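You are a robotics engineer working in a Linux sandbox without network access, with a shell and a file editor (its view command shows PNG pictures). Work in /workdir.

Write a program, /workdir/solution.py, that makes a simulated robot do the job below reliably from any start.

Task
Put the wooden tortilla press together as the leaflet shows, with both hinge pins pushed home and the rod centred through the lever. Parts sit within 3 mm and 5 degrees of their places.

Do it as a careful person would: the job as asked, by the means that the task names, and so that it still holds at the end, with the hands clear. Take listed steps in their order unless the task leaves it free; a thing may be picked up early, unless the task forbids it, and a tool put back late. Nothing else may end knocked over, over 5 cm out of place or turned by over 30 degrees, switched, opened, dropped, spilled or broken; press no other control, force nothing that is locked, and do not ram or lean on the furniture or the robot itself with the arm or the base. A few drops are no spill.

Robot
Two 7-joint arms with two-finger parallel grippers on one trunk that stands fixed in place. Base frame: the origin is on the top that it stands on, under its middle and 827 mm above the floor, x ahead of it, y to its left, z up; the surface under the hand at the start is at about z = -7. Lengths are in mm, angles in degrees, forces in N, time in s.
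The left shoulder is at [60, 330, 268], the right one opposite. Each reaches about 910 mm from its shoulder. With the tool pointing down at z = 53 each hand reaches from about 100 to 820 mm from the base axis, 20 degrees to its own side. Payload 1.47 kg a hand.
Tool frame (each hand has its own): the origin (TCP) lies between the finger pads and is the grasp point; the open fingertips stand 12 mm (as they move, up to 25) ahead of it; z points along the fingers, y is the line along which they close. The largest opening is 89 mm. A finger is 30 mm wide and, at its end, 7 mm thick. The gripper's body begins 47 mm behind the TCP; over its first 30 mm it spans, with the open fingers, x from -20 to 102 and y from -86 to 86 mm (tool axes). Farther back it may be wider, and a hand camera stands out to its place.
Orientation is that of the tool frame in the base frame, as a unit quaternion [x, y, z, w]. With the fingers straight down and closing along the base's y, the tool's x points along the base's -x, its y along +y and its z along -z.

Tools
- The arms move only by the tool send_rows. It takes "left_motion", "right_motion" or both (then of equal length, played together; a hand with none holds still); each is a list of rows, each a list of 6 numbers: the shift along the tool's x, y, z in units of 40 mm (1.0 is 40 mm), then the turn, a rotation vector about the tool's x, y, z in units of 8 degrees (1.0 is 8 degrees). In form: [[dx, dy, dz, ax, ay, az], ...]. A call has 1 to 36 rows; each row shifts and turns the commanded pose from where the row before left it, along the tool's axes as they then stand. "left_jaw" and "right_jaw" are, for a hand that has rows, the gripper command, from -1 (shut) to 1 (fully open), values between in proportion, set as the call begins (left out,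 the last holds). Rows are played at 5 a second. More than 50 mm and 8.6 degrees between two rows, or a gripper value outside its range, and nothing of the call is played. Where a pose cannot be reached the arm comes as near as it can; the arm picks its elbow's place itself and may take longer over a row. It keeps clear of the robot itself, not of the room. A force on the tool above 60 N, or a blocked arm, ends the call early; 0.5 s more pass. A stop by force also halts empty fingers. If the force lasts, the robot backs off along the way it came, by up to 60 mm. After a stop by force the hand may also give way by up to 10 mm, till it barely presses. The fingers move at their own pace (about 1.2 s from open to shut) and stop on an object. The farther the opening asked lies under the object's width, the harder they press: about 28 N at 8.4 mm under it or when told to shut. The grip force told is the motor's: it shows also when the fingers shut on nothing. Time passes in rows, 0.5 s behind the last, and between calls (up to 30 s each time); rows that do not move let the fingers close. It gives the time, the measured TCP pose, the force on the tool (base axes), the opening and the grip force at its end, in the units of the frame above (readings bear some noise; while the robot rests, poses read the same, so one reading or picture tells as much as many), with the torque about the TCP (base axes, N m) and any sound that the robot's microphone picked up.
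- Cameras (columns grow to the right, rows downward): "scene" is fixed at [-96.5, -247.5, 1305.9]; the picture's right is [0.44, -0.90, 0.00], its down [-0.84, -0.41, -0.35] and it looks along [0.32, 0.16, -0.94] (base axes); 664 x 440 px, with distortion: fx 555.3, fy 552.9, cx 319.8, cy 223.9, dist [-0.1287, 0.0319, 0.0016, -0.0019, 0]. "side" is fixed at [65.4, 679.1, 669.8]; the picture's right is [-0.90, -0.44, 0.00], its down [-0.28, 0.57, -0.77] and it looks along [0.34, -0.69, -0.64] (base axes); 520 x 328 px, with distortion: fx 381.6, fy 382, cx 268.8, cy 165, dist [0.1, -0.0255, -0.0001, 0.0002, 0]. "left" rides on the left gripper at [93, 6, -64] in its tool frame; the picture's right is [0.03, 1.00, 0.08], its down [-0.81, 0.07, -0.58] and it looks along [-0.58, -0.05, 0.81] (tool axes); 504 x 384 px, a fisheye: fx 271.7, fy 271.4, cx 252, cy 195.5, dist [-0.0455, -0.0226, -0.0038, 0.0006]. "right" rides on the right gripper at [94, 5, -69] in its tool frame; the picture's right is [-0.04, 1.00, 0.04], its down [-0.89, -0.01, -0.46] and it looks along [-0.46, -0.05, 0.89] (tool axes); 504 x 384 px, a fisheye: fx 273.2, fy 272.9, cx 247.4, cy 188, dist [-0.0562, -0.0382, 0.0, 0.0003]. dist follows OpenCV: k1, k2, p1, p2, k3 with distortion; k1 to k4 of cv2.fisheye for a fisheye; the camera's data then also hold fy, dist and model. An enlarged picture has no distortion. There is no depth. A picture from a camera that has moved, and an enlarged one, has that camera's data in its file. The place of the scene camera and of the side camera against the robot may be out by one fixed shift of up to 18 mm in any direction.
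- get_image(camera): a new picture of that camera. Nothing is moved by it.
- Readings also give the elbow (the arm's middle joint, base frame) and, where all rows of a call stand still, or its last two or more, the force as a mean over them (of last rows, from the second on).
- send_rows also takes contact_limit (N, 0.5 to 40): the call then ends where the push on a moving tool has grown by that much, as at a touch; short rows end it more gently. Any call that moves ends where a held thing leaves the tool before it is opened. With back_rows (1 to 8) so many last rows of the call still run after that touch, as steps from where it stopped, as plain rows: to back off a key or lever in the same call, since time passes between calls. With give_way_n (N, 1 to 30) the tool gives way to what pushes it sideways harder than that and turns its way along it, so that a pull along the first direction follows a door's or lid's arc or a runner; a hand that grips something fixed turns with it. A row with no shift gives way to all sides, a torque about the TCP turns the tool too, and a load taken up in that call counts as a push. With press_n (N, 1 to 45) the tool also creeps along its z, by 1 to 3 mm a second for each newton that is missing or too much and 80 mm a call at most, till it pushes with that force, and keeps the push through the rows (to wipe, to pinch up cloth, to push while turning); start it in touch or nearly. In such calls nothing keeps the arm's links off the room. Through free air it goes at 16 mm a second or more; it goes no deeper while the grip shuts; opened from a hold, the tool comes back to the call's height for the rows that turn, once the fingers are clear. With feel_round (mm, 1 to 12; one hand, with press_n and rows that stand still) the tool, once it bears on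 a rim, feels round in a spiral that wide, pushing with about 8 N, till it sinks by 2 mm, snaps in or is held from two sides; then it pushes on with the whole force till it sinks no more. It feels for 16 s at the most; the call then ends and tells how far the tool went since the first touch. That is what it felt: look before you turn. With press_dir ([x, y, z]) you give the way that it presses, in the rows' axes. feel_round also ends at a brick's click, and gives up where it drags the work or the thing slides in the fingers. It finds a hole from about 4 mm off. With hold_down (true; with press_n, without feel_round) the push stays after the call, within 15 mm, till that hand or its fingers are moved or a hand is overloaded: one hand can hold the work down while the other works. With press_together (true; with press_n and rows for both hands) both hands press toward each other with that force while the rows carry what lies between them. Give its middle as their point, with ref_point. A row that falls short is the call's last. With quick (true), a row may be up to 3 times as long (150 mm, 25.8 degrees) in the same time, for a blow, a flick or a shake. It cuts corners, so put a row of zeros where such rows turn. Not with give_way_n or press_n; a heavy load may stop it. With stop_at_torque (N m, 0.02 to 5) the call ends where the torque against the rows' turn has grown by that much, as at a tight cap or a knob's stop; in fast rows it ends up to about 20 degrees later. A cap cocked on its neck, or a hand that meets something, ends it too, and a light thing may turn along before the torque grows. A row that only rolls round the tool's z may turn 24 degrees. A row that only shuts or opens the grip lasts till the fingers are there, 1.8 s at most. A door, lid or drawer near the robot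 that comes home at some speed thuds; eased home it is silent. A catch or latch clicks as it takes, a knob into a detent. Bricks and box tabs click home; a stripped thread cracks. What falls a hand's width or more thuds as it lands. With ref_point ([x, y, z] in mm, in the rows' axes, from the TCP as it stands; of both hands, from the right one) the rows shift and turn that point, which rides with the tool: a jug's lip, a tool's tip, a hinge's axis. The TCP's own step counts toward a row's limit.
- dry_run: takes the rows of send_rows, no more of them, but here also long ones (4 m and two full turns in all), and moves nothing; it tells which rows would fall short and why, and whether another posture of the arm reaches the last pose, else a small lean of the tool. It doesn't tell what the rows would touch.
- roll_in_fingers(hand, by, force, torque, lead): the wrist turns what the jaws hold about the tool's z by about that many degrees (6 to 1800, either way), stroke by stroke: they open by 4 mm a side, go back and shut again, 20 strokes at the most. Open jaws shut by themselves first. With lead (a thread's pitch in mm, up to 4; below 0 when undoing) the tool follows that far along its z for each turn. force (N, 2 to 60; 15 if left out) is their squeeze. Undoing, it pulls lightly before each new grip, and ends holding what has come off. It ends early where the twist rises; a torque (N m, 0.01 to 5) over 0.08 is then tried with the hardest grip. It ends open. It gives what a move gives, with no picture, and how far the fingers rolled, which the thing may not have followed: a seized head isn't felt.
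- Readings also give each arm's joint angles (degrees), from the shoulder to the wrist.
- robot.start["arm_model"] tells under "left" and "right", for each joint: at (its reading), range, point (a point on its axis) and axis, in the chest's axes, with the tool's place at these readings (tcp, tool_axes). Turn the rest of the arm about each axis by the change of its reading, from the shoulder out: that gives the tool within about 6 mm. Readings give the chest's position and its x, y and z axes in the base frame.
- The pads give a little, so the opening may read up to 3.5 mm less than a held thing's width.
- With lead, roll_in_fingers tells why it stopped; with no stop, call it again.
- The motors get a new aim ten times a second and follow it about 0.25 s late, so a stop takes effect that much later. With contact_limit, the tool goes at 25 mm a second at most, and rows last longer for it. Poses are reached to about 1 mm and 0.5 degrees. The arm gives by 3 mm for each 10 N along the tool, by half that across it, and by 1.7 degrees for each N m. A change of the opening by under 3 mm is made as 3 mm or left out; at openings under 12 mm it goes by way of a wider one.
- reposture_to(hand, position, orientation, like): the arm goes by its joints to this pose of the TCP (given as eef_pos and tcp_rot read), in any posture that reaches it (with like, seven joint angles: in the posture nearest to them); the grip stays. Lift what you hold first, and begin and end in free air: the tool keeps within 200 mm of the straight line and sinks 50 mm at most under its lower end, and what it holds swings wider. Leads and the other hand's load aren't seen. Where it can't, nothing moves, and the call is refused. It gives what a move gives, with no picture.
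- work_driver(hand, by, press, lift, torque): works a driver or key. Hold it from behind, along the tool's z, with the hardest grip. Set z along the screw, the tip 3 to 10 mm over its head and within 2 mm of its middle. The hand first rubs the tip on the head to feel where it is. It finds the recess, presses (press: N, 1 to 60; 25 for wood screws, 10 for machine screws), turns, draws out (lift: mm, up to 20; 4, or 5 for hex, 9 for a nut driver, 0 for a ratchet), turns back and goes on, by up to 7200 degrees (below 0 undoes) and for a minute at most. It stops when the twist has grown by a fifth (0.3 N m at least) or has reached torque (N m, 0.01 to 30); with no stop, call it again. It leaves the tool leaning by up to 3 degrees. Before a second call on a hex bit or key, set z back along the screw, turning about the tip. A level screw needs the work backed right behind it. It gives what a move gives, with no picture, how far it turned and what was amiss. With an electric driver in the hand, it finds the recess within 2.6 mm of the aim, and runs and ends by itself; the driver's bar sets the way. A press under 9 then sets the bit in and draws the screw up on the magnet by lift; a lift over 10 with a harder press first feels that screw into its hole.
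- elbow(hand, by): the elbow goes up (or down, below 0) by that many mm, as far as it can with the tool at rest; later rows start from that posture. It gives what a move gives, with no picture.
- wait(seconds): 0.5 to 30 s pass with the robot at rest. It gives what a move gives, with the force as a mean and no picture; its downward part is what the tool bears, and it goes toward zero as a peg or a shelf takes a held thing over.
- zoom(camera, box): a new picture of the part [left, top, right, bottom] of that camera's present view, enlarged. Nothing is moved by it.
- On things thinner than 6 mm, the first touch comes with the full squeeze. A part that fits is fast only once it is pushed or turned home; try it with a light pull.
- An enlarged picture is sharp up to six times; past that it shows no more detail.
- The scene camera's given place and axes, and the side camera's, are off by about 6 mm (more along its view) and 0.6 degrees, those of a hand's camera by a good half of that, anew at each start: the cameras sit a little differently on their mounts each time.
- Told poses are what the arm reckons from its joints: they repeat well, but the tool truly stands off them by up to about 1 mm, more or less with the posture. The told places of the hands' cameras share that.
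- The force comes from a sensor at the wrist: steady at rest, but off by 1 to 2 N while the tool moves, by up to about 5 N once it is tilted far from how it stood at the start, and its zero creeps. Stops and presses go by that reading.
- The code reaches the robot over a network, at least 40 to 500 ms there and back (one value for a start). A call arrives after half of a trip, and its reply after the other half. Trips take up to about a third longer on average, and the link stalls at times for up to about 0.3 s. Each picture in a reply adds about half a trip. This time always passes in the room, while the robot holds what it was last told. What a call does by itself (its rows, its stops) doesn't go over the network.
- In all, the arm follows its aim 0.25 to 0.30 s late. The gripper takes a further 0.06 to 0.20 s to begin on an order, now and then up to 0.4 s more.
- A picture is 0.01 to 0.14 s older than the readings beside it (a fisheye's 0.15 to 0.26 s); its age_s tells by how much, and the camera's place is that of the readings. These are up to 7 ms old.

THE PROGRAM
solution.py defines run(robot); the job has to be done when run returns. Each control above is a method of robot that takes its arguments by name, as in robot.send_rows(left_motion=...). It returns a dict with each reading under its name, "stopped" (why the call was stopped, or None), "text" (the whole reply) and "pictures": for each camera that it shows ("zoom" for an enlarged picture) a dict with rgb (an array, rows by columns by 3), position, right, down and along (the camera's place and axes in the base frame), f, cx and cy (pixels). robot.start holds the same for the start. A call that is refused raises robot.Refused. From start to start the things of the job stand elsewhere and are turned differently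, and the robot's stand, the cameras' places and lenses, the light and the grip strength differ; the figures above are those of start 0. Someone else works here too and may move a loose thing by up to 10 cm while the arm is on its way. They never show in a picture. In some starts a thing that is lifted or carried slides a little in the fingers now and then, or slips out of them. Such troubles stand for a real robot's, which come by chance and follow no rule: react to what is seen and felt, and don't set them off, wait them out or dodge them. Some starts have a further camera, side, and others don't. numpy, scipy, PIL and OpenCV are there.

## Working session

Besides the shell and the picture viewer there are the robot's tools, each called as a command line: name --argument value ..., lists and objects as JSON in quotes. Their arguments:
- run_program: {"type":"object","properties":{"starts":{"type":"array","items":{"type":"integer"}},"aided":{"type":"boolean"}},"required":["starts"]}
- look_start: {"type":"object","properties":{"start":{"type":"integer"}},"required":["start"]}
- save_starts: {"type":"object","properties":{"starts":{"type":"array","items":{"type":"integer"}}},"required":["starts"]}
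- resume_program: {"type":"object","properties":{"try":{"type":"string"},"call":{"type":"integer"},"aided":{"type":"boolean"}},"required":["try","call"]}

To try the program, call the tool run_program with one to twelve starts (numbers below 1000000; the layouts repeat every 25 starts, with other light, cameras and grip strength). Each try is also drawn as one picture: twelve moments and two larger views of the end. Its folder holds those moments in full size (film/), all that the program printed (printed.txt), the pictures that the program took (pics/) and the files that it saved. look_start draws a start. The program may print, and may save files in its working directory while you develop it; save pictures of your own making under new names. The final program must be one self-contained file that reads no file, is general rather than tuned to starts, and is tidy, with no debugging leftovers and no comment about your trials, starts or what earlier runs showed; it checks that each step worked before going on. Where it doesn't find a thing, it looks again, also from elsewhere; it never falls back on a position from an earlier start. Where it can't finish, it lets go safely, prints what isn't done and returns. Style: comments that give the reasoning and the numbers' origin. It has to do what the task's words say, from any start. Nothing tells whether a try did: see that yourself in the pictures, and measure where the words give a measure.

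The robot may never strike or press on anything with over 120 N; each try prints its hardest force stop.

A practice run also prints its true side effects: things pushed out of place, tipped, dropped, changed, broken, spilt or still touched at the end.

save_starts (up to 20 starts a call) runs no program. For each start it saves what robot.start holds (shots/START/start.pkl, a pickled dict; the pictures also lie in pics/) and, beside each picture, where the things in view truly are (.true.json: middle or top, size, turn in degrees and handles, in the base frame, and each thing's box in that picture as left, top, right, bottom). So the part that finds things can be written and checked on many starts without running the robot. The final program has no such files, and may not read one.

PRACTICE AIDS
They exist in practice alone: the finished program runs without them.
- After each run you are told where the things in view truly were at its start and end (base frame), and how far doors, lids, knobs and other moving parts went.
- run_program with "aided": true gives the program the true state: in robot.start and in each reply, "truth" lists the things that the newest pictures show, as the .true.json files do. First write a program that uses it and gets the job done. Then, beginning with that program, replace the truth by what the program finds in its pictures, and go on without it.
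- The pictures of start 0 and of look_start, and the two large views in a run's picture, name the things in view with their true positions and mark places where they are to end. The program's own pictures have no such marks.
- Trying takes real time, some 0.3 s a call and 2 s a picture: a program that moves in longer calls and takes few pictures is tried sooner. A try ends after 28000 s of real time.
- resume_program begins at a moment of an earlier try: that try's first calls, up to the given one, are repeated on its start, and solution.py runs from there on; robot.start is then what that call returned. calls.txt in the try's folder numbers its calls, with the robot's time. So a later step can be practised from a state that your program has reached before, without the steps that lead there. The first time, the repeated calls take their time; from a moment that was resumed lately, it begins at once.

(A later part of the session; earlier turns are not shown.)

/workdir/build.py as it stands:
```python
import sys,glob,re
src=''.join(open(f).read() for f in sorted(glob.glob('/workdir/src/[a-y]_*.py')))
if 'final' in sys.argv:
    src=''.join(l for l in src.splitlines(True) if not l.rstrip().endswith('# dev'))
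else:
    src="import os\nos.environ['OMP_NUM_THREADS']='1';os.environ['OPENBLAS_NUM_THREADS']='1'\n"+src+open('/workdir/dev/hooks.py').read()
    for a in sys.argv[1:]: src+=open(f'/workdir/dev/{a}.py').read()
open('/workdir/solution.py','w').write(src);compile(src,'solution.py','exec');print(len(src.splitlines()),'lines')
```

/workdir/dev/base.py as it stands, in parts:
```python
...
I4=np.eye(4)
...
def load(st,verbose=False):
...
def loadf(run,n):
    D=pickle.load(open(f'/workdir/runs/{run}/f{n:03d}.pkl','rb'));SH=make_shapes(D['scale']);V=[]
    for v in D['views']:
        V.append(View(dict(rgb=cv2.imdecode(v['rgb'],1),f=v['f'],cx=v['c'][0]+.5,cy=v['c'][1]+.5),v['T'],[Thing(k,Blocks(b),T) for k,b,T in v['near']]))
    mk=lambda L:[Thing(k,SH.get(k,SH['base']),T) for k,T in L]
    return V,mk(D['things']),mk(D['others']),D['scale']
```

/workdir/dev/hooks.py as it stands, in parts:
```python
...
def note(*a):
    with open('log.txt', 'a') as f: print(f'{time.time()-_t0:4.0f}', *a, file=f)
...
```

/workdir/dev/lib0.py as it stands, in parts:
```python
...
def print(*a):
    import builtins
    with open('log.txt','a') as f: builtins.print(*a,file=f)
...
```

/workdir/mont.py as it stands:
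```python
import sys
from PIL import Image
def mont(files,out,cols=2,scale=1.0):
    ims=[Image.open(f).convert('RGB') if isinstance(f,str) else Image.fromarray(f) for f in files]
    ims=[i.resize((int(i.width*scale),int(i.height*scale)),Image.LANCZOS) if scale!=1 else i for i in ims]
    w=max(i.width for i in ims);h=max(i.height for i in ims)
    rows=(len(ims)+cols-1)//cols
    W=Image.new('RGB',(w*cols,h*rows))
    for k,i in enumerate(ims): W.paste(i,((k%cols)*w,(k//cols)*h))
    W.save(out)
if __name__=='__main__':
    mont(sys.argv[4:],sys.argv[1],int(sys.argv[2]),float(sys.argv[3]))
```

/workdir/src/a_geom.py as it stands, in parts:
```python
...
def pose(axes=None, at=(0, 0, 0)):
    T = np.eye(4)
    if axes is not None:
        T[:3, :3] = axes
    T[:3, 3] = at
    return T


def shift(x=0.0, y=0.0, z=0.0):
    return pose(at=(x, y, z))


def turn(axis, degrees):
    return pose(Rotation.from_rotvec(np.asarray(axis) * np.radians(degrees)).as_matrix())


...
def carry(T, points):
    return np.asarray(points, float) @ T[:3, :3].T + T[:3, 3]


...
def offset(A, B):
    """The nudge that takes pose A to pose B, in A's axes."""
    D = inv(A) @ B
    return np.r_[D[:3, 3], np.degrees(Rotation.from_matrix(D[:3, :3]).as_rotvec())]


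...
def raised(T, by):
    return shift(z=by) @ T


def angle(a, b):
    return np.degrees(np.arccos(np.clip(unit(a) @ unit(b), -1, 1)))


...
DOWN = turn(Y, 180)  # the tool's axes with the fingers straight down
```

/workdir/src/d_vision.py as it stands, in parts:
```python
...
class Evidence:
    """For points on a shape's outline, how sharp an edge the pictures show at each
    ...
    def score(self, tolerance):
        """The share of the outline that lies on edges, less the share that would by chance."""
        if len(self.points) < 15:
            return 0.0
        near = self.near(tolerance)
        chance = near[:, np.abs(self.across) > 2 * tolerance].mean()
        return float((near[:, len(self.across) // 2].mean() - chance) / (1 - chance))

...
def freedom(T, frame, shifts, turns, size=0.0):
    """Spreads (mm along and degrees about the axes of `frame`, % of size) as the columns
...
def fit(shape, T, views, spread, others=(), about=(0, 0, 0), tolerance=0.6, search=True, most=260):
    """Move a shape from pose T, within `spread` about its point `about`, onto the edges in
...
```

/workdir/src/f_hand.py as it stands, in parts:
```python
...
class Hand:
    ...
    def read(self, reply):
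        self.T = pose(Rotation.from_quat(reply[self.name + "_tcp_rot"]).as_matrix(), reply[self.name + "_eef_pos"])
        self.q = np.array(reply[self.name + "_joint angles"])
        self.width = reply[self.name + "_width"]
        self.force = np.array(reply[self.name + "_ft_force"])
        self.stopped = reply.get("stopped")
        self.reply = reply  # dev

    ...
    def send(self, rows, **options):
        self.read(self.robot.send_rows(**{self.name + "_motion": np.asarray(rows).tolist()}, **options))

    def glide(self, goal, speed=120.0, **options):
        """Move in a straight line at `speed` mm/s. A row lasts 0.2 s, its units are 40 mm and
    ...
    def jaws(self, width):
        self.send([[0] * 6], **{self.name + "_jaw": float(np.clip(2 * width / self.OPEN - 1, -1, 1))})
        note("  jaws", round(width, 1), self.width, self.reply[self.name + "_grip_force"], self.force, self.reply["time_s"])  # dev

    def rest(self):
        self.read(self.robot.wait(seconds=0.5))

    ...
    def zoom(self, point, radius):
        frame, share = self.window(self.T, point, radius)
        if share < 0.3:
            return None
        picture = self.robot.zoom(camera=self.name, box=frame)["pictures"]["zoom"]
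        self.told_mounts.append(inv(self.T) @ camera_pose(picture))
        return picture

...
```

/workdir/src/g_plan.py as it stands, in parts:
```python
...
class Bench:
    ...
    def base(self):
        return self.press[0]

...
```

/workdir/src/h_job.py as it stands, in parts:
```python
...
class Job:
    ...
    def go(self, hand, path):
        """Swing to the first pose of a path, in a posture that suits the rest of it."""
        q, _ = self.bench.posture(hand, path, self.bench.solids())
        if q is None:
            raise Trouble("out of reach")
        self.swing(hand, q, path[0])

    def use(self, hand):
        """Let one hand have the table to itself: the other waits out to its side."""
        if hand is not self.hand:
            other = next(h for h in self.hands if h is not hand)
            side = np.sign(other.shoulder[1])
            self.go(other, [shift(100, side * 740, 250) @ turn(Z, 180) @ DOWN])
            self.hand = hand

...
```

View /workdir/start0/pics/000_scene.png

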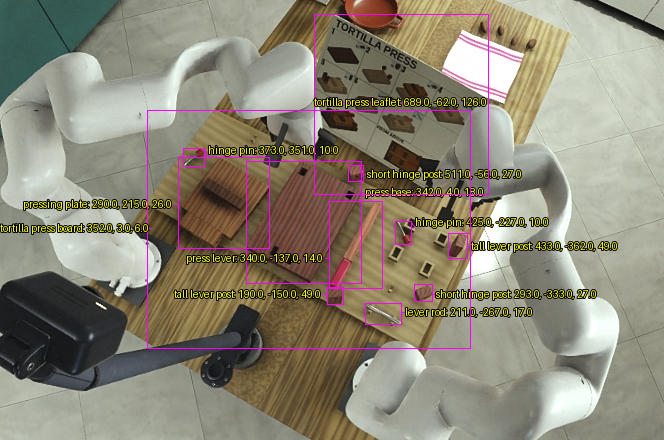

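```bash
cd /workdir && tail -22 runs/015_start7/calls.txt | cut -c1-200; python mont.py v/t.png 1 0.8 runs/015_start0/f002_refit.jpg runs/015_start0/f006_press.jpg; python - <<'E'
exec(open('/workdir/dev/base.py').read())
V,th,ot,s=loadf('015_start7',38)
print(s,th[0].T, [ (t.kind,t.T[:3,3].round()) for t in ot])
E
```

```text
149 212.6 s send_rows
150 214.1 s send_rows
151 216.2 s send_rows
152 219.1 s reposture_to
153 221.7 s reposture_to
154 223.0 s wait
155 223.2 s zoom
156 225.6 s reposture_to
157 226.8 s wait
158 227.0 s zoom
159 229.3 s reposture_to
160 231.6 s send_rows
161 232.8 s wait
162 233.1 s zoom
163 233.5 s zoom
164 234.8 s send_rows
165 236.1 s send_rows
166 237.4 s send_rows
167 238.8 s send_rows
168 240.2 s send_rows
169 241.5 s send_rows
170 241.7 s zoom
0.9923076923076923 [[ -0.09   1.     0.   336.04]
 [ -1.    -0.09   0.   -29.8 ]
 [  0.     0.     1.    18.25]
 [  0.     0.     0.     1.  ]] [('board', array([345., -32.,   4.])), ('leaflet', array([609., -77.,  -6.])), ('tall post', array([495., -45.,  49.])), ('tall post', array([ 390., -359.,   49.])), ('pin', array([ 250., -250.,   11.])), ('lever', array([ 342., -182.,   15.])), ('rod', array([ 194., -298.,   18.]))]
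```

View /workdir/v/t.png

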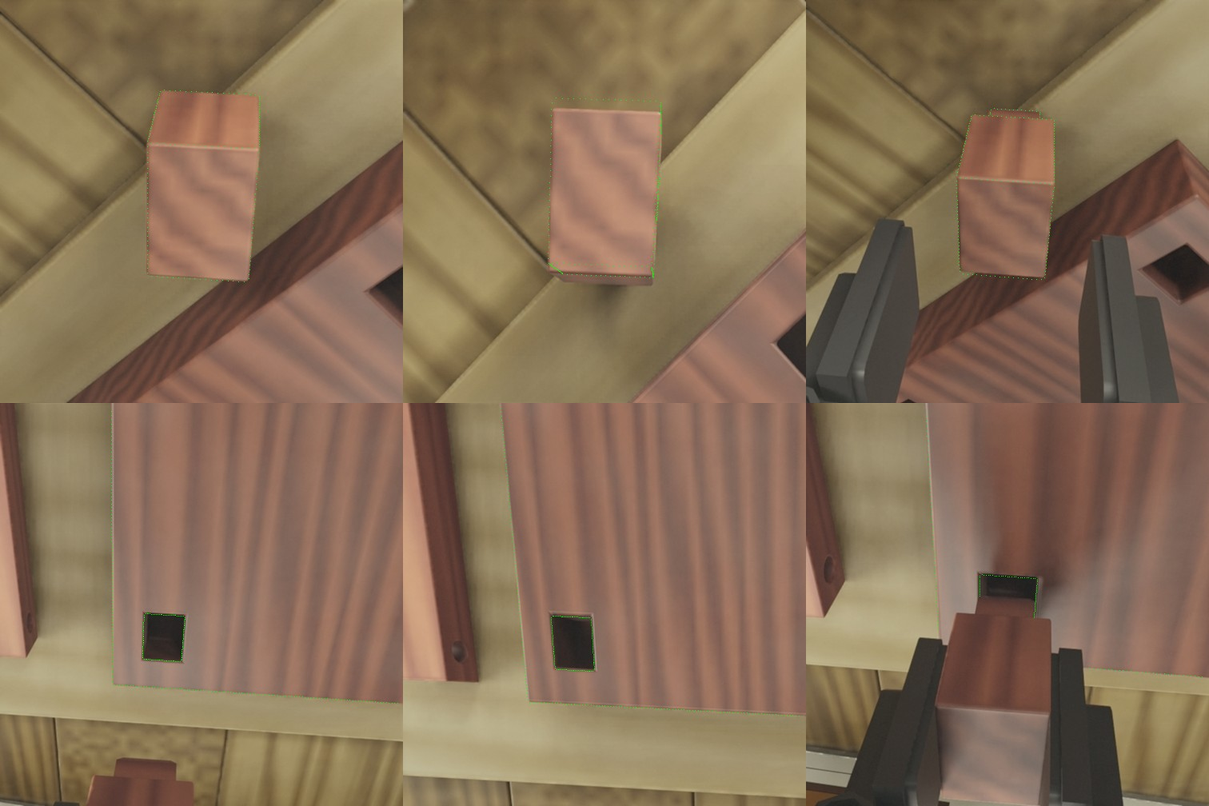

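```bash
cd /workdir && python - <<'E'
exec(open('/workdir/dev/base.py').read())
V,th,ot,s=loadf('015_start0',2)
p=th[0];T0=pose(at=(511,-56,27))@turn(Z,40)
print(p.T[:3,3])
for VV,n in ((V,'all'),(V[:2],'01'),([V[0]],'0'),([V[1]],'1'),([V[2]],'2')):
  for T in (p.T,T0):
    for search in (False,True):
        f=fit(p.shape,T,VV,freedom(T,I4,(3,3,1.8 if len(VV)>1 else .01),(2,2,4) if len(VV)>1 else (.01,.01,4),0 if len(VV)>1 else 3),ot,search=search)
        print(n,search,f.T[:3,3],offset(T0,f.T),round(f.score,2),round(f.size,3),[round(Evidence(p.shape,f.T,[v],3.6,ot).score(.6),2) for v in V])
for v in V: print(v.T[:3,3],v.T[:3,2],angle(v.T[:3,3]-T0[:3,3],Z))
E
```

```text
[511.63 -57.37  29.46]
all False [511.65 -57.38  29.55] [-0.39 -1.48  2.55  0.11  0.28  0.46] 0.8 1.0 [0.93, 0.65, 0.83]
all True [511.66 -57.39  29.58] [-0.39 -1.49  2.58  0.11  0.28  0.48] 0.79 1.0 [0.93, 0.65, 0.81]
all False [510.69 -56.26  27.13] [-0.41  0.01  0.13  0.51  0.6   0.49] 0.88 1.0 [0.93, 0.83, 0.89]
all True [511.55 -57.25  29.07] [-0.38 -1.31  2.07  0.45  0.31  0.47] 0.83 1.0 [0.93, 0.63, 0.91]
01 False [511.62 -57.4   29.49] [-0.42 -1.47  2.49  0.24  0.44  0.47] 0.78 1.0 [0.92, 0.63, 0.89]
01 True [511.63 -57.41  29.51] [-0.42 -1.48  2.51  0.28  0.43  0.47] 0.78 1.0 [0.92, 0.64, 0.89]
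01 False [510.99 -56.62  27.38] [-0.41 -0.46  0.38 -1.01  0.76  0.42] 0.8 1.0 [0.93, 0.67, 0.87]
01 True [511.01 -56.65  27.42] [-0.41 -0.51  0.42 -1.06  0.74  0.43] 0.8 1.0 [0.93, 0.67, 0.87]
0 False [511.71 -57.36  29.46] [-0.33 -1.5   2.46  0.09  0.33  0.35] 0.93 1.0 [0.93, 0.6, 0.9]
0 True [511.7  -57.37  29.46] [-0.34 -1.5   2.46  0.09  0.33  0.38] 0.93 0.999 [0.93, 0.61, 0.9]
0 False [511.06 -56.33  27.  ] [-0.17 -0.29  0.    0.    0.    0.2 ] 0.93 1.012 [0.93, 0.75, 0.91]
0 True [511.06 -56.34  27.  ] [-0.17 -0.3   0.    0.    0.    0.24] 0.93 1.012 [0.93, 0.73, 0.91]
1 False [511.63 -57.48  29.46] [-0.47 -1.54  2.46  0.09  0.33  0.23] 0.66 1.004 [0.93, 0.66, 0.9]
1 True [510.27 -55.88  29.46] [-0.48  0.56  2.46  0.09  0.33  0.13] 0.89 1.004 [0.42, 0.89, 0.41]
1 False [510.66 -56.02  27.  ] [-0.28  0.2   0.   -0.   -0.    0.17] 0.88 1.017 [0.93, 0.88, 0.91]
1 True [510.65 -56.01  27.  ] [-0.27  0.22  0.   -0.   -0.    0.16] 0.88 1.016 [0.93, 0.88, 0.91]
2 False [511.55 -57.28  29.46] [-0.4  -1.33  2.46  0.09  0.33  0.5 ] 0.8 1.001 [0.93, 0.64, 0.8]
2 True [511.55 -57.29  29.46] [-0.41 -1.35  2.46  0.09  0.33  0.52] 0.8 1.001 [0.93, 0.64, 0.8]
2 False [510.98 -56.31  27.  ] [-0.21 -0.23  0.    0.   -0.    0.24] 0.91 1.015 [0.93, 0.82, 0.91]
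2 True [510.51 -55.73  27.  ] [-0.2   0.52  0.   -0.   -0.    0.31] 0.9 1.02 [0.81, 0.84, 0.9]
[ 568.6  -132.3   217.48] [-0.34  0.47 -0.81] 26.651509040673737
[479.62 -41.11 249.71] [-0.14  0.23 -0.96] 8.864341581595182
[ 569.8  -133.03  153.13] [-0.35  0.47 -0.81] 37.534218972859
```

```bash
cd /workdir && cat > dev/x_pin.py <<'E'
def run(robot):
    class R:  # start of the earlier try, for the arm model
        def __getattr__(s,k): return getattr(robot,k)
    r=R(); st=pickle.load(open('/workdir/shots/7/start.pkl','rb')); st.update({k:v for k,v in robot.wait(seconds=0.5).items() if k!='pictures'}); r.start=st
    job=Job(r); L,Rr=job.hands; b=job.bench; s=0.9923
    B=pose(at=(336.04,-29.8,18.25))@turn(Z,np.degrees(np.arctan2(-0.996,-0.09)))
    top=carry(B,(-68*s,110.5*s,45*s))
    Tl=pose(at=top+[0,0,25+60])@turn(Z,-90)@DOWN
    L.jaws(0)
    job.go(L,[raised(Tl,60),Tl]); L.glide(raised(Tl,-52)); L.glide(raised(Tl,-65),10,contact_limit=4)
    L.send([[0]*6]*8,press_n=30,hold_down=True); note('press',L.force,L.T[:3,3],L.reply['text'][:300])
    a=Rr.aim
    for k in range(1,22):
        Rr.glide(a@shift(2.5*k),12); note('   L',Rr.reply['left_ft_force'],Rr.reply['left_eef_pos'],'tq',Rr.reply['right_torque'],Rr.reply.get('sound'))
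        if k in (4,8,14,21) or np.linalg.norm(Rr.force)>25:
            p=Rr.zoom(carry(Rr.T,(25,0,20)),50); cv2.imwrite(f'p{k}.jpg',p['rgb'][...,::-1])
        if np.linalg.norm(Rr.force)>25: break
E
python build.py x_pin; grep -n "" runs/015_start0/calls.txt | sed -n 28,42p
```

```text
1272 lines
28:28 37.6 s send_rows
29:29 38.8 s wait
30:30 38.9 s zoom
31:31 39.2 s zoom
32:32 40.3 s send_rows
33:33 41.5 s send_rows
34:34 42.9 s send_rows
35:35 44.6 s send_rows
36:36 46.7 s send_rows
37:37 46.8 s zoom
38:38 48.2 s send_rows
39:39 49.5 s send_rows
40:40 50.9 s wait
41:41 51.0 s zoom
42:42 53.4 s reposture_to
```

resume_program --try "015_start7" --call 164

```text
start 7: the program ran to its end; ended at 280 s after 34 calls; force stops 0; side effects: wp pin0 is still touched; wp post1 is still touched; picture: runs/016_start7/film.png
truly, at the start (base frame, mm): press base middle [335.0, -31.0, 19.0], turned -95.0 degrees; short hinge post middle [492.0, -119.0, 28.0], turned 0.0 degrees; tall lever post middle [495.0, -45.0, 49.0], turned -171.0 degrees; hinge pin middle [441.0, 95.0, 11.0], turned 117.0 degrees; short hinge post middle [493.0, -197.0, 28.0], turned 174.0 degrees; tall lever post middle [390.0, -359.0, 49.0], turned -103.0 degrees; hinge pin middle [250.0, -250.0, 11.0], turned 106.0 degrees; pressing plate middle [290.0, 158.0, 27.0], turned -99.0 degrees; press lever middle [342.0, -182.0, 15.0], turned 78.0 degrees; lever rod middle [194.0, -298.0, 18.0], turned -95.0 degrees; tortilla press board middle [345.0, -32.0, 6.0], turned -95.0 degrees; tortilla press leaflet middle [702.0, -104.0, 126.0], turned -106.0 degrees
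truly, at the end (base frame, mm): press base middle [338.0, -31.0, 19.0], turned -95.0 degrees; short hinge post middle [440.0, -107.0, 40.0], turned 85.0 degrees; tall lever post middle [496.0, -45.0, 49.0], turned -171.0 degrees; hinge pin middle [440.0, -105.0, 47.0], turned -96.0 degrees; short hinge post middle [453.0, 27.0, 39.0], turned -94.0 degrees; tall lever post middle [391.0, -359.0, 49.0], turned -103.0 degrees; hinge pin middle [251.0, -250.0, 11.0], turned 106.0 degrees; pressing plate middle [358.0, -31.0, 56.0], turned -95.0 degrees; press lever middle [343.0, -182.0, 15.0], turned 78.0 degrees; lever rod middle [195.0, -298.0, 18.0], turned -95.0 degrees; tortilla press board middle [346.0, -32.0, 6.0], turned -95.0 degrees; tortilla press leaflet middle [702.0, -104.0, 126.0], turned -106.0 degrees
```

```bash
cd /workdir && cat runs/016_start7/log.txt | sed 's/  */ /g; s/glide \[[^]]*\]//' | cut -c1-200; python mont.py v/t.png 4 0.8 runs/016_start7/p{4,8,14,21}.jpg
```

```text
 317 jaws 0 0.0 17.8 [-0.5 0.2 0.3] 238.2
 317 swing left [315. 680. 244.] [-40. -8. -13. 123. -3. 65. -29.] from [-66. -12. -17. 126. -4. 66. -81.] 238.2
 320 swing left [477. 511. 234.] [-14. -3. -9. 120. -2. 63. 23.] from [-41. -8. -12. 122. -3. 65. -30.] 240.9
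 324 swing left [531. 271. 222.] [ 12. 1. -4. 117. -1. 62. 75.] from [-27. -3. 4. 120. -1. 63. 22.] 242.9
 327 swing left [451. 28. 208.] [ 38. 6. 0. 113. 0. 61. 128.] from [-11. 1. 19. 117. -2. 62. 76.] 245.0
 333  err [ 0.17 0.48 -0.4 0.08 0.08 0.16] F [-0.3 0. 0.5] w 0.0 None 249.4
 338  err [ 0.27 0.48 -5.1 0.08 0.08 0.16] F [-0.3 -0.4 1. ] w 0.0 d): the force on the tool changed by as much 251.6
 345 press [-11.5 8.1 29.4] [452.3 27.3 87.8] time_s: 254.0
left_eef_pos: [452.3, 27.3, 87.8]
left_tcp_rot: [0.708, 0.706, 0.001, 0.001]
left_ft_force: [-11.5, 8.1, 29.4]
left_mean force: [-10.26, 7.19, 25.71]
left_still pressing with: 30
left_torque: [0.27, 0.21, -0.04]
left_width: 0.0
left_grip_force: 21.6
left_joint angles: [36.6, 16.1, 1.1,
 349  err [-0.05 0.48 -0.19 0. -0. -0.16] F [ 0. -0.1 0.4] w 17.2 None 255.2
 349 L [-11.3, 8.1, 29.2] [452.5, 27.0, 87.5] tq [0.0, 0.0, 0.01] None
 354  err [ 0.19 -0.36 -0.09 0. 0. 0. ] F [ 0.4 -1.9 1.4] w 17.2 None 257.2
 354 L [-10.7, 7.7, 28.9] [452.7, 26.8, 87.6] tq [0.04, 0.03, -0.02] None
 358  err [-0.91 -0.39 0.22 -0. -0. 0.16] F [ 0.2 -4. 1.5] w 17.2 None 258.3
 358 L [-10.5, 7.3, 28.8] [452.8, 26.8, 87.6] tq [0.0, 0.01, -0.02] None
 362  err [-2.02 -0.61 0.52 -0. -0. 0.16] F [ 0.1 -5.3 1.6] w 17.2 None 259.4
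 362 L [-10.4, 7.2, 28.5] [452.9, 26.7, 87.6] tq [-0.03, 0.0, -0.03] None
 368  err [-3.28 -0.22 0.63 -0.01 -0.16 0.32] F [ 0. -6.5 1.8] w 17.2 None 260.9
 368 L [-10.0, 7.0, 28.5] [453.0, 26.7, 87.6] tq [-0.04, -0.02, -0.03] None
 374  err [-3.29 -0.44 0.63 0.15 -0.17 0.32] F [ 0.3 -7. 1.7] w 17.2 None 262.1
 374 L [-9.8, 7.1, 28.4] [453.2, 26.9, 87.8] tq [-0.03, 0.0, -0.04] None
 378  err [-3.27 -0.27 1.34 0.15 -0.17 0.32] F [ 0.3 -7. 1.9] w 17.2 None 263.2
 378 L [-9.7, 6.9, 28.2] [453.3, 26.9, 87.8] tq [-0.04, -0.04, -0.06] None
 383  err [-3.49 -0.57 1.55 0.06 -0.41 0.49] F [ 1.2 -6.8 0.5] w 17.2 None 264.4
 383 L [-9.6, 6.9, 28.4] [453.4, 26.8, 87.8] tq [-0.12, -0.03, -0.1] None
 388  err [-4.28 -0.52 1.45 0.06 -0.41 0.41] F [ 0.4 -7.5 0.9] w 17.2 None 265.9
 388 L [-9.2, 6.9, 28.2] [453.5, 26.8, 87.8] tq [-0.08, -0.01, -0.06] None
 392  err [-3.65 -0.3 1.16 0.06 -0.41 0.32] F [-0.1 -7.5 0.7] w 17.2 None 267.0
 392 L [-9.0, 6.8, 28.1] [453.6, 26.8, 87.8] tq [-0.06, -0.04, -0.03] None
 396  err [-3.84 -0.31 1.27 0.06 -0.41 0.41] F [ 0.4 -7.8 0.7] w 17.2 None 268.1
 396 L [-9.8, 8.4, 30.1] [453.7, 26.8, 87.8] tq [-0.12, -0.02, -0.05] None
 399  err [-4.82 -0.14 1.27 0.06 -0.41 0.41] F [-0.1 -9.2 2.2] w 17.2 None 269.3
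 399 L [-9.8, 8.4, 30.1] [453.5, 26.8, 87.6] tq [-0.11, -0.02, -0.03] None
 403  err [-4.81 -0.17 1.28 0.06 -0.41 0.49] F [-0.1 -9.4 2.1] w 17.2 None 270.4
 403 L [-9.5, 8.3, 30.0] [453.6, 26.8, 87.6] tq [-0.15, -0.04, -0.03] None
 407  err [-4.48 -0.02 1.59 0.14 -0.49 0.49] F [ 0.5 -9.5 2. ] w 17.2 None 271.6
 407 L [-8.4, 7.0, 29.4] [453.6, 26.8, 87.7] tq [-0.12, -0.04, -0.06] None
 412  err [-4.76 0.19 0.79 0.05 -0.57 0.49] F [ 0.7 -9.3 1.4] w 17.2 None 273.0
 412 L [-8.2, 7.0, 29.0] [453.7, 26.8, 87.6] tq [-0.16, -0.03, -0.07] None
 416  err [-4.22 0.42 0.9 0.06 -0.41 0.41] F [ 0.1 -9. 2.9] w 17.2 None 274.2
 416 L [-8.0, 6.8, 29.0] [453.8, 26.8, 87.6] tq [-0.12, -0.04, -0.04] None
 419  err [-4.81 0.45 0.81 -0.02 -0.32 0.49] F [ 0.6 -9.4 2.6] w 17.2 None 275.3
 419 L [-7.8, 7.0, 29.0] [453.9, 26.8, 87.6] tq [-0.11, -0.08, -0.06] None
 424  err [-4.71 0.32 0.81 -0.02 -0.32 0.49] F [ 1.1 -8.8 2.3] w 17.2 None 276.4
 424 L [-7.6, 6.9, 28.8] [453.9, 26.9, 87.6] tq [-0.17, -0.02, -0.05] None
 428  err [-4.71 0.19 0.72 -0.02 -0.32 0.49] F [ 1.4 -8.8 2.5] w 17.2 None 277.6
 428 L [-7.5, 7.0, 28.8] [454.0, 26.9, 87.6] tq [-0.17, -0.04, -0.07] None
 432  err [-4.71 0.17 0.43 -0.02 -0.32 0.49] F [ 1.7 -8.6 2.6] w 17.2 None 278.7
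 432 L [-7.4, 6.8, 28.8] [454.0, 26.9, 87.6] tq [-0.18, -0.03, -0.07] None
 436  err [-4.27 0.41 0.34 -0.02 -0.32 0.41] F [ 1.2 -8.3 3.4] w 17.2 None 279.8
 436 L [-7.4, 6.7, 28.6] [454.3, 26.8, 87.6] tq [-0.13, -0.06, -0.04] None
```

View /workdir/v/t.png

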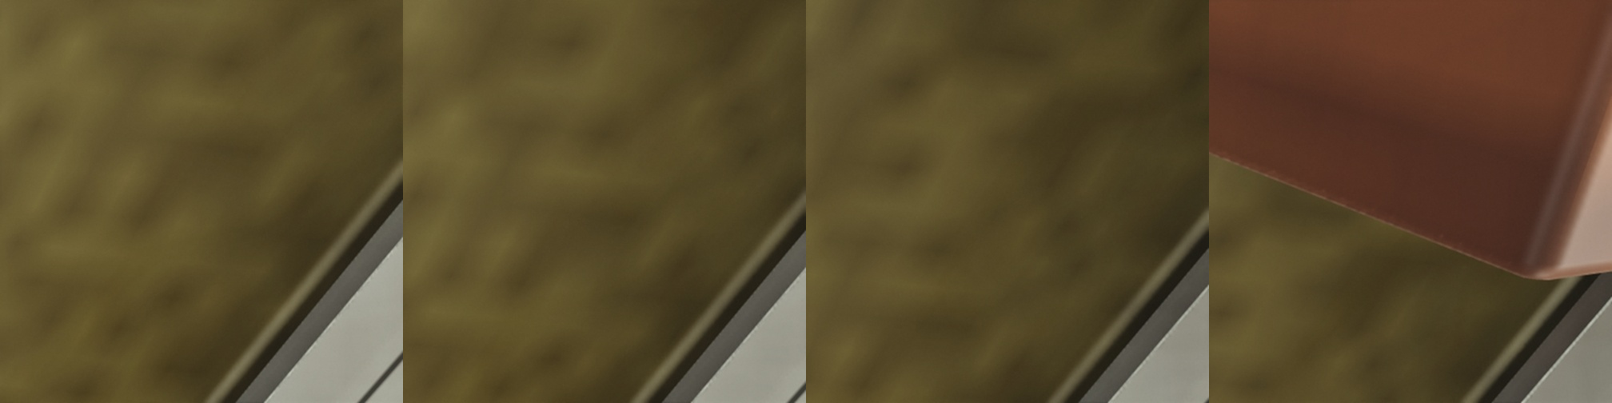

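```bash
cd /workdir
cat > dev/x_pin.py <<'E'
def resumed(robot,n):
    class R:
        def __getattr__(s,k): return getattr(robot,k)
    r=R(); r.start=pickle.load(open(f'/workdir/shots/{n}/start.pkl','rb'))
    job=Job(r); w=robot.wait(seconds=0.5)
    for h in job.hands: h.read(w); h.aim=h.T
    return job
def run(robot):
    if robot.start['time_s']<100:
        job=resumed(robot,0);L=job.hands[0]
        L.send([[0]*6]*2,press_n=8,feel_round=5); note(L.reply['text'],L.stopped); note(offset(L.aim,L.T))
        L.rest(); note(L.force,offset(L.aim,L.T))
        L.send([[0]*6]*2); note(L.force,offset(L.aim,L.T))
        L.jaws(36); note(L.force,offset(L.aim,L.T))
        return
    job=resumed(robot,7); L,Rr=job.hands; b=job.bench; s=0.9923
    B=pose(at=(336.04,-29.8,18.25))@turn(Z,np.degrees(np.arctan2(-0.996,-0.09)))
    top=carry(B,(-68*s,110.5*s,45*s))
    Tl=pose(at=top+[0,0,60])@turn(Z,180)@turn(X,20)@DOWN@shift(z=-25)
    L.jaws(0)
    job.go(L,[raised(Tl,60),Tl]); L.glide(raised(Tl,-50)); L.glide(raised(Tl,-65),10,contact_limit=4)
    d=(L.T[:3,:3].T@-Z).tolist()
    try: L.send([[0]*6]*10,press_n=30,hold_down=True,give_way_n=2,press_dir=d); note('press',L.force,offset(L.aim,L.T),L.reply['text'][:300])
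    except robot.Refused as e: note(e); L.send([[0]*6]*10,press_n=30,hold_down=True,press_dir=d); note('press',L.force,offset(L.aim,L.T),L.reply['text'][:300])
    p=Rr.zoom(carry(Rr.T,(45,0,20)),50); cv2.imwrite(f'p0.jpg',p['rgb'][...,::-1])
    a=Rr.aim
    for k in (10,30,50,55,58,61):
        Rr.glide(a@shift(k),20); note('   L',Rr.reply['left_ft_force'],Rr.reply['left_eef_pos'],'tq',Rr.reply['right_torque'],Rr.reply.get('sound'))
        if k in (30,55,61):
            p=Rr.zoom(carry(Rr.T,(25,0,20)),50); cv2.imwrite(f'p{k}.jpg',p['rgb'][...,::-1])
    Rr.glide(a@shift(52),20);Rr.jaws(30)
    L.rest();note(L.force,L.T[:3,3]);L.aim=L.T
    for k in range(4): L.glide(raised(L.aim,4));note(L.T[:3,3])
E
python build.py x_pin
```

```text
1288 lines
```

resume_program --try "015_start7" --call 164

```text
start 7: the program ran to its end; ended at 268 s after 24 calls; force stops 0; side effects: wp post1 is still touched; picture: runs/017_start7/film.png
truly, at the start (base frame, mm): press base middle [335.0, -31.0, 19.0], turned -95.0 degrees; short hinge post middle [492.0, -119.0, 28.0], turned 0.0 degrees; tall lever post middle [495.0, -45.0, 49.0], turned -171.0 degrees; hinge pin middle [441.0, 95.0, 11.0], turned 117.0 degrees; short hinge post middle [493.0, -197.0, 28.0], turned 174.0 degrees; tall lever post middle [390.0, -359.0, 49.0], turned -103.0 degrees; hinge pin middle [250.0, -250.0, 11.0], turned 106.0 degrees; pressing plate middle [290.0, 158.0, 27.0], turned -99.0 degrees; press lever middle [342.0, -182.0, 15.0], turned 78.0 degrees; lever rod middle [194.0, -298.0, 18.0], turned -95.0 degrees; tortilla press board middle [345.0, -32.0, 6.0], turned -95.0 degrees; tortilla press leaflet middle [702.0, -104.0, 126.0], turned -106.0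 degrees
truly, at the end (base frame, mm): press base middle [336.0, -30.0, 19.0], turned -95.0 degrees; short hinge post middle [439.0, -106.0, 40.0], turned 85.0 degrees; tall lever post middle [495.0, -45.0, 49.0], turned -171.0 degrees; hinge pin middle [439.0, -103.0, 47.0], turned -95.0 degrees; short hinge post middle [450.0, 28.0, 39.0], turned -94.0 degrees; tall lever post middle [391.0, -359.0, 49.0], turned -103.0 degrees; hinge pin middle [250.0, -250.0, 11.0], turned 106.0 degrees; pressing plate middle [356.0, -31.0, 56.0], turned -95.0 degrees; press lever middle [343.0, -182.0, 15.0], turned 78.0 degrees; lever rod middle [195.0, -298.0, 18.0], turned -95.0 degrees; tortilla press board middle [345.0, -32.0, 6.0], turned -95.0 degrees; tortilla press leaflet middle [702.0, -104.0, 126.0], turned -106.0 degrees
```

resume_program --try "015_start0" --call 33

```text
start 0: the program ran to its end; ended at 52 s after 5 calls; force stops 0; side effects: none; picture: runs/018_start0/film.png
truly, at the start (base frame, mm): press base middle [342.0, 4.0, 18.0], turned -93.0 degrees; short hinge post middle [293.0, -333.0, 27.0], turned -133.0 degrees; tall lever post middle [190.0, -150.0, 49.0], turned -149.0 degrees; hinge pin middle [373.0, 351.0, 10.0], turned -23.0 degrees; short hinge post middle [511.0, -56.0, 27.0], turned 40.0 degrees; tall lever post middle [433.0, -362.0, 49.0], turned 95.0 degrees; hinge pin middle [425.0, -227.0, 10.0], turned -131.0 degrees; pressing plate middle [290.0, 215.0, 26.0], turned 83.0 degrees; press lever middle [340.0, -137.0, 14.0], turned 88.0 degrees; lever rod middle [211.0, -267.0, 17.0], turned 87.0 degrees; tortilla press board middle [352.0, 3.0, 6.0], turned -93.0 degrees; tortilla press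 leaflet middle [689.0, -62.0, 126.0], turned -98.0 degrees
truly, at the end (base frame, mm): press base middle [342.0, 4.0, 18.0], turned -93.0 degrees; short hinge post middle [293.0, -333.0, 27.0], turned -133.0 degrees; tall lever post middle [190.0, -150.0, 49.0], turned -149.0 degrees; hinge pin middle [373.0, 351.0, 10.0], turned -23.0 degrees; short hinge post middle [448.0, -69.0, 39.0], turned -93.0 degrees; tall lever post middle [433.0, -362.0, 49.0], turned 95.0 degrees; hinge pin middle [425.0, -227.0, 10.0], turned -131.0 degrees; pressing plate middle [290.0, 215.0, 26.0], turned 83.0 degrees; press lever middle [340.0, -137.0, 14.0], turned 88.0 degrees; lever rod middle [211.0, -267.0, 17.0], turned 87.0 degrees; tortilla press board middle [352.0, 3.0, 6.0], turned -93.0 degrees; tortilla press leaflet middle [689.0, -62.0, 126.0], turned -98.0 degrees
```

```bash
cd /workdir && cat runs/017_start7/log.txt | grep -v swing | sed 's/  */ /g' | cut -c1-200; grep -v -e ^right -e ^chest -e joint -e elbow runs/018_start0/log.txt | cut -c1-400; python mont.py v/t.png 4 0.7 runs/017_start7/p{0,30,55,61}.jpg
```

```text
 6 jaws 0 0.0 17.8 [-0.4 0.2 0.2] 238.2
 19 glide [ 0. -37.6 103.4 0. 0. 0. ] err [ 0.38 0.8 0.39 -0.04 0.13 -0.09] F [0. 0. 0.5] w 0.0 None 246.1
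 23 glide [ 0. -5.1 14.1 0. 0. 0. ] err [ 0.48 2.61 -5.76 -0.04 0.02 -0.11] F [-0.2 0.1 1. ] w 0.0 d): the force on the tool changed by as much 248.3
 30 press [-1.4 0.6 29.7] [ 0.88 0.2 0.29 -0.98 0.11 0.02] time_s: 251.0
left_eef_pos: [452.2, 35.8, 87.5]
left_tcp_rot: [0.983, 0.0, 0.001, 0.182]
left_ft_force: [-1.4, 0.6, 29.7]
left_mean force: [-3.96, 1.96, 25.39]
left_still pressing with: 30
left_torque: [-0.06, 0.1, -0.05]
left_width: 0.0
left_grip_force: 17.6
left_joint angles: [21.8, 11.4, 11.1, 13
 35 glide [10. 0. 0. 0. 0. 0.] err [-2.13 0.4 -0.28 -0. -0. 0.16] F [-0.8 -4.9 1.8] w 17.2 None 252.7
 35 L [-1.2, 0.5, 29.4] [452.2, 35.8, 87.5] tq [0.04, 0.01, 0.03] None
 40 glide [20. 0. 0. 0. 0. 0.] err [-6.4 0.1 0.87 0.22 -0.58 0.32] F [ -1.2 -11.3 2.6] w 17.2 None 254.4
 40 L [-1.4, 0.8, 29.7] [452.2, 35.9, 87.5] tq [-0.19, 0.07, 0.04] None
 48 glide [20. 0. 0. 0. 0. 0.] err [-3.99 0.31 -0.07 0.15 -0.33 0.32] F [-1. -8.2 3. ] w 17.2 None 256.7
 48 L [-1.3, 1.0, 29.7] [452.2, 36.1, 87.5] tq [-0.11, 0.02, 0.02] None
 51 glide [5. 0. 0. 0. 0. 0.] err [-4.27 0.29 -0.46 0.15 -0.33 0.16] F [-1.3 -8.3 3.4] w 17.2 None 257.9
 51 L [-1.5, 1.3, 29.9] [452.3, 36.1, 87.7] tq [-0.13, 0.01, 0.03] None
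 56 glide [3. 0. 0. 0. 0. 0.] err [-6.76 0.44 -0.26 0.3 -0.5 0.32] F [ -3.7 -12.9 6.2] w 17.2 None 259.2
 56 L [-1.4, 1.6, 30.0] [452.3, 36.2, 87.7] tq [-0.21, 0.02, 0.09] None
 58 glide [ 3. -0. 0. 0. 0. 0.] err [-9.47 0.32 -0.25 0.37 -0.75 0.41] F [ -4. -18. 7.7] w 17.2 None 260.1
 58 L [-1.4, 1.6, 29.5] [452.3, 36.4, 87.7] tq [-0.25, 0.1, 0.11] None
 64 glide [-9. 0. 0. 0. 0. 0.] err [-0.72 -0.26 0.14 -0.01 -0.16 0.08] F [ 0.2 -1.1 -0.2] w 17.2 None 261.8
 67 jaws 30 29.9 0.0 [-0.1 -0.1 0.2] 263.1
 70 [-1.4 2.1 29.8] [452.4 36.5 87.7]
 72 glide [ 0. 1.4 -3.7 0. 0. 0. ] err [-0.71 -1.69 3.85 0.36 0. 0. ] F [ 0.3 0.1 23.1] w 0.0 None 265.3
 72 [451.7 36.7 87.5]
 75 glide [ 0. 1.4 -3.7 0. 0. 0. ] err [-1.51 -3.52 7.22 0.47 -0.09 -0.13] F [ 2. -0.1 16.4] w 0.0 None 266.2
 75 [450.9 37.2 87.7]
 77 glide [ 0. 1.4 -3.7 0. 0. 0. ] err [-2.32 -5.07 10.69 0.58 -0.09 -0.13] F [ 4.8 -1.9 8.8] w 0.0 None 267.1
 77 [450.1 37.4 87.9]
 79 glide [ 0. 1.4 -3.7 0. 0. 0. ] err [-5.32 -7.35 14.1 0.81 -0.63 -0.35] F [ 1.9 -0.4 4.6] w 0.0 None 268.1
 79 [447.1 38.3 87.9]
  71 time_s: 48.0
left_eef_pos: [445.7, -68.9, 66.6]
left_tcp_rot: [0.025, 1.0, -0.001, 0.003]
left_ft_force: [-0.8, 0.0, 0.8]
left_mean force: [-1.08, 0.93, 5.28]
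left_torque: [0.03, -0.07, -0.01]
left_width: 23.6
left_grip_force: 28.5
the left tool went since the first touch: [-2.7, 0.9, -18.0]
stopped in row 2 (left hand): it sank and bears again, or is held from two sides; the commanded pose is now the measured one stopped in row 2 (left hand): it sank and bears again, or is held from two sides; the commanded pose is now the measured one
  71 [ 2.65  0.17 18.39  0.11 -0.23  0.11]
  73 [-0.7 -0.1  0.2] [ 2.44 -0.02 18.4   0.11 -0.23  0.11]
  76 [-0.6  0.2  0.1] [ 2.44 -0.02 18.4   0.11 -0.23  0.11]
  78   jaws 36 36.0 0.1 [-0.6  0.   0. ] 51.5
  78 [-0.6  0.   0. ] [ 2.44 -0.02 18.4   0.11 -0.23  0.11]
```

View /workdir/v/t.png

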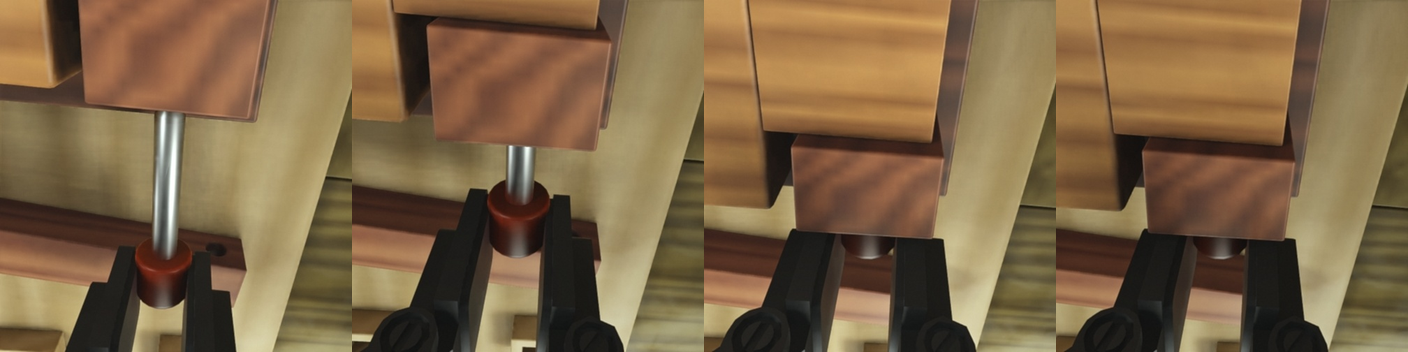

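```bash
cd /workdir
tail -30 runs/015_start10/log.txt | grep -v '^ *[~^]' | cut -c1-300 | grep -e swing -e Refused -e MOVE; python - <<'E'
import re
s=open('/workdir/dev/x_pin.py').read()
head=s[:s.index('def run')]
open('/workdir/dev/x_pin.py','w').write(head+'''def run(robot):
    if robot.start['time_s']<1:
        job=resumed(robot,10);L,R=job.hands;job.bench.table=-10;job.use(R)
        def probe(h,T):
            d=offset(h.aim,T);n=30
            r=robot.dry_run(**{h.name+'_motion':[(d/n/[40,40,40,8,8,8]).tolist()]*n});note(h.aim[:3,3].round(),'->',T[:3,3],r['text'][:420])
        for yaw in (180,0):
            job.go(R,[shift(400,100,200)@turn(Z,yaw)@DOWN])
            for p in ((100,250,200),(100,100,200),(100,0,200),(100,250,50),(100,-200,50)): probe(R,shift(*p)@turn(Z,yaw)@DOWN)
        job.go(R,[shift(400,-300,200)@turn(Z,90)@DOWN]);job.go(L,[shift(400,0,200)@turn(Z,-90)@DOWN]);probe(R,shift(400,0,200)@turn(Z,90)@DOWN)
        job.go(R,[shift(400,-300,200)@turn(Z,-90)@DOWN]);probe(R,shift(400,0,200)@turn(Z,-90)@DOWN)
        return
    job=resumed(robot,7); L,Rr=job.hands; b=job.bench; s=0.9923
    B=pose(at=(336.04,-29.8,18.25))@turn(Z,np.degrees(np.arctan2(-0.996,-0.09)))
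    top=carry(B,(-68*s,110.5*s,45*s))
    Tl=pose(at=top+[0,0,60])@turn(Z,180)@turn(X,20)@DOWN@shift(z=-25)
    L.jaws(0)
    job.go(L,[raised(Tl,60),Tl]); L.glide(raised(Tl,-50))
    d=(L.T[:3,:3].T@-Z).tolist()
    L.send([[0]*6]*15,press_n=30,hold_down=True,give_way_n=2,press_dir=d); note('press',L.force,offset(L.aim,L.T))
    a=Rr.aim
    Rr.glide(a@shift(0,-3,2),20)
    for k in range(2):
        Rr.send([[0]*6]*30,press_n=15,feel_round=5,press_dir=[1,0,0]); note(offset(a,Rr.T),Rr.force,Rr.reply['time_s'],Rr.reply['text'][-330:])
        p=Rr.zoom(carry(Rr.T,(25,0,20)),50); cv2.imwrite(f'p{k}.jpg',p['rgb'][...,::-1])
    Rr.jaws(30)
    L.send([[0]*6]*10,press_n=1,give_way_n=2,press_dir=d); note('unpress',L.force,L.T[:3,3]);L.aim=L.T
    L.glide(raised(L.aim,30));note(L.T[:3,3])
''')
E
python build.py x_pin
```

```text
    self.swing(hand, *self.bench.viewpoint(hand, points, radius, liked, [v.T[:3, 3] for v in views],
  File "solution.py", line 1002, in swing
    hand.swing(q, T)
  File "solution.py", line 655, in swing
Refused: it found no way there; nothing moved
1290 lines
```

resume_program --try "015_start7" --call 164

```text
start 7: the program ran to its end; ended at 283 s after 14 calls; force stops 0; side effects: wp post0 is still touched; picture: runs/019_start7/film.png
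truly, at the start (base frame, mm): press base middle [335.0, -31.0, 19.0], turned -95.0 degrees; short hinge post middle [492.0, -119.0, 28.0], turned 0.0 degrees; tall lever post middle [495.0, -45.0, 49.0], turned -171.0 degrees; hinge pin middle [441.0, 95.0, 11.0], turned 117.0 degrees; short hinge post middle [493.0, -197.0, 28.0], turned 174.0 degrees; tall lever post middle [390.0, -359.0, 49.0], turned -103.0 degrees; hinge pin middle [250.0, -250.0, 11.0], turned 106.0 degrees; pressing plate middle [290.0, 158.0, 27.0], turned -99.0 degrees; press lever middle [342.0, -182.0, 15.0], turned 78.0 degrees; lever rod middle [194.0, -298.0, 18.0], turned -95.0 degrees; tortilla press board middle [345.0, -32.0, 6.0], turned -95.0 degrees; tortilla press leaflet middle [702.0, -104.0, 126.0], turned -106.0 degrees
truly, at the end (base frame, mm): press base middle [336.0, -29.0, 19.0], turned -95.0 degrees; short hinge post middle [439.0, -105.0, 40.0], turned 83.0 degrees; tall lever post middle [496.0, -45.0, 49.0], turned -171.0 degrees; hinge pin middle [440.0, -102.0, 46.0], turned -97.0 degrees; short hinge post middle [450.0, 29.0, 39.0], turned -95.0 degrees; tall lever post middle [391.0, -359.0, 49.0], turned -103.0 degrees; hinge pin middle [250.0, -250.0, 11.0], turned 106.0 degrees; pressing plate middle [356.0, -31.0, 56.0], turned -94.0 degrees; press lever middle [343.0, -182.0, 15.0], turned 78.0 degrees; lever rod middle [195.0, -298.0, 18.0], turned -95.0 degrees; tortilla press board middle [345.0, -31.0, 6.0], turned -95.0 degrees; tortilla press leaflet middle [702.0, -104.0, 126.0], turned -106.0 degrees
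```

run_program --starts '[10]' --aided true

```text
start 10: the program ran to its end; ended at 41 s after 29 calls; force stops 0; side effects: none; picture: runs/020_start10/film.png
truly, at the start (base frame, mm): press base middle [340.0, 3.0, 23.0], turned -96.0 degrees; short hinge post middle [353.0, -299.0, 32.0], turned 140.0 degrees; tall lever post middle [201.0, -200.0, 54.0], turned -137.0 degrees; hinge pin middle [461.0, 334.0, 15.0], turned -149.0 degrees; short hinge post middle [501.0, -380.0, 32.0], turned -112.0 degrees; tall lever post middle [435.0, -338.0, 54.0], turned -35.0 degrees; hinge pin middle [509.0, -153.0, 15.0], turned -93.0 degrees; pressing plate middle [301.0, 225.0, 31.0], turned -6.0 degrees; press lever middle [352.0, -149.0, 19.0], turned 90.0 degrees; lever rod middle [233.0, -299.0, 22.0], turned 92.0 degrees; tortilla press board middle [349.0, -16.0, 11.0], turned -88.0 degrees; tortilla press leaflet middle [713.0, 22.0, 131.0], turned -85.0 degrees
truly, at the end (base frame, mm): press base middle [340.0, 3.0, 23.0], turned -96.0 degrees; short hinge post middle [353.0, -299.0, 32.0], turned 140.0 degrees; tall lever post middle [201.0, -200.0, 54.0], turned -137.0 degrees; hinge pin middle [461.0, 334.0, 15.0], turned -149.0 degrees; short hinge post middle [501.0, -380.0, 32.0], turned -112.0 degrees; tall lever post middle [435.0, -338.0, 54.0], turned -35.0 degrees; hinge pin middle [509.0, -153.0, 15.0], turned -93.0 degrees; pressing plate middle [301.0, 225.0, 31.0], turned -6.0 degrees; press lever middle [352.0, -149.0, 19.0], turned 90.0 degrees; lever rod middle [233.0, -299.0, 22.0], turned 92.0 degrees; tortilla press board middle [349.0, -16.0, 11.0], turned -88.0 degrees; tortilla press leaflet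 middle [713.0, 22.0, 131.0], turned -85.0 degrees
```

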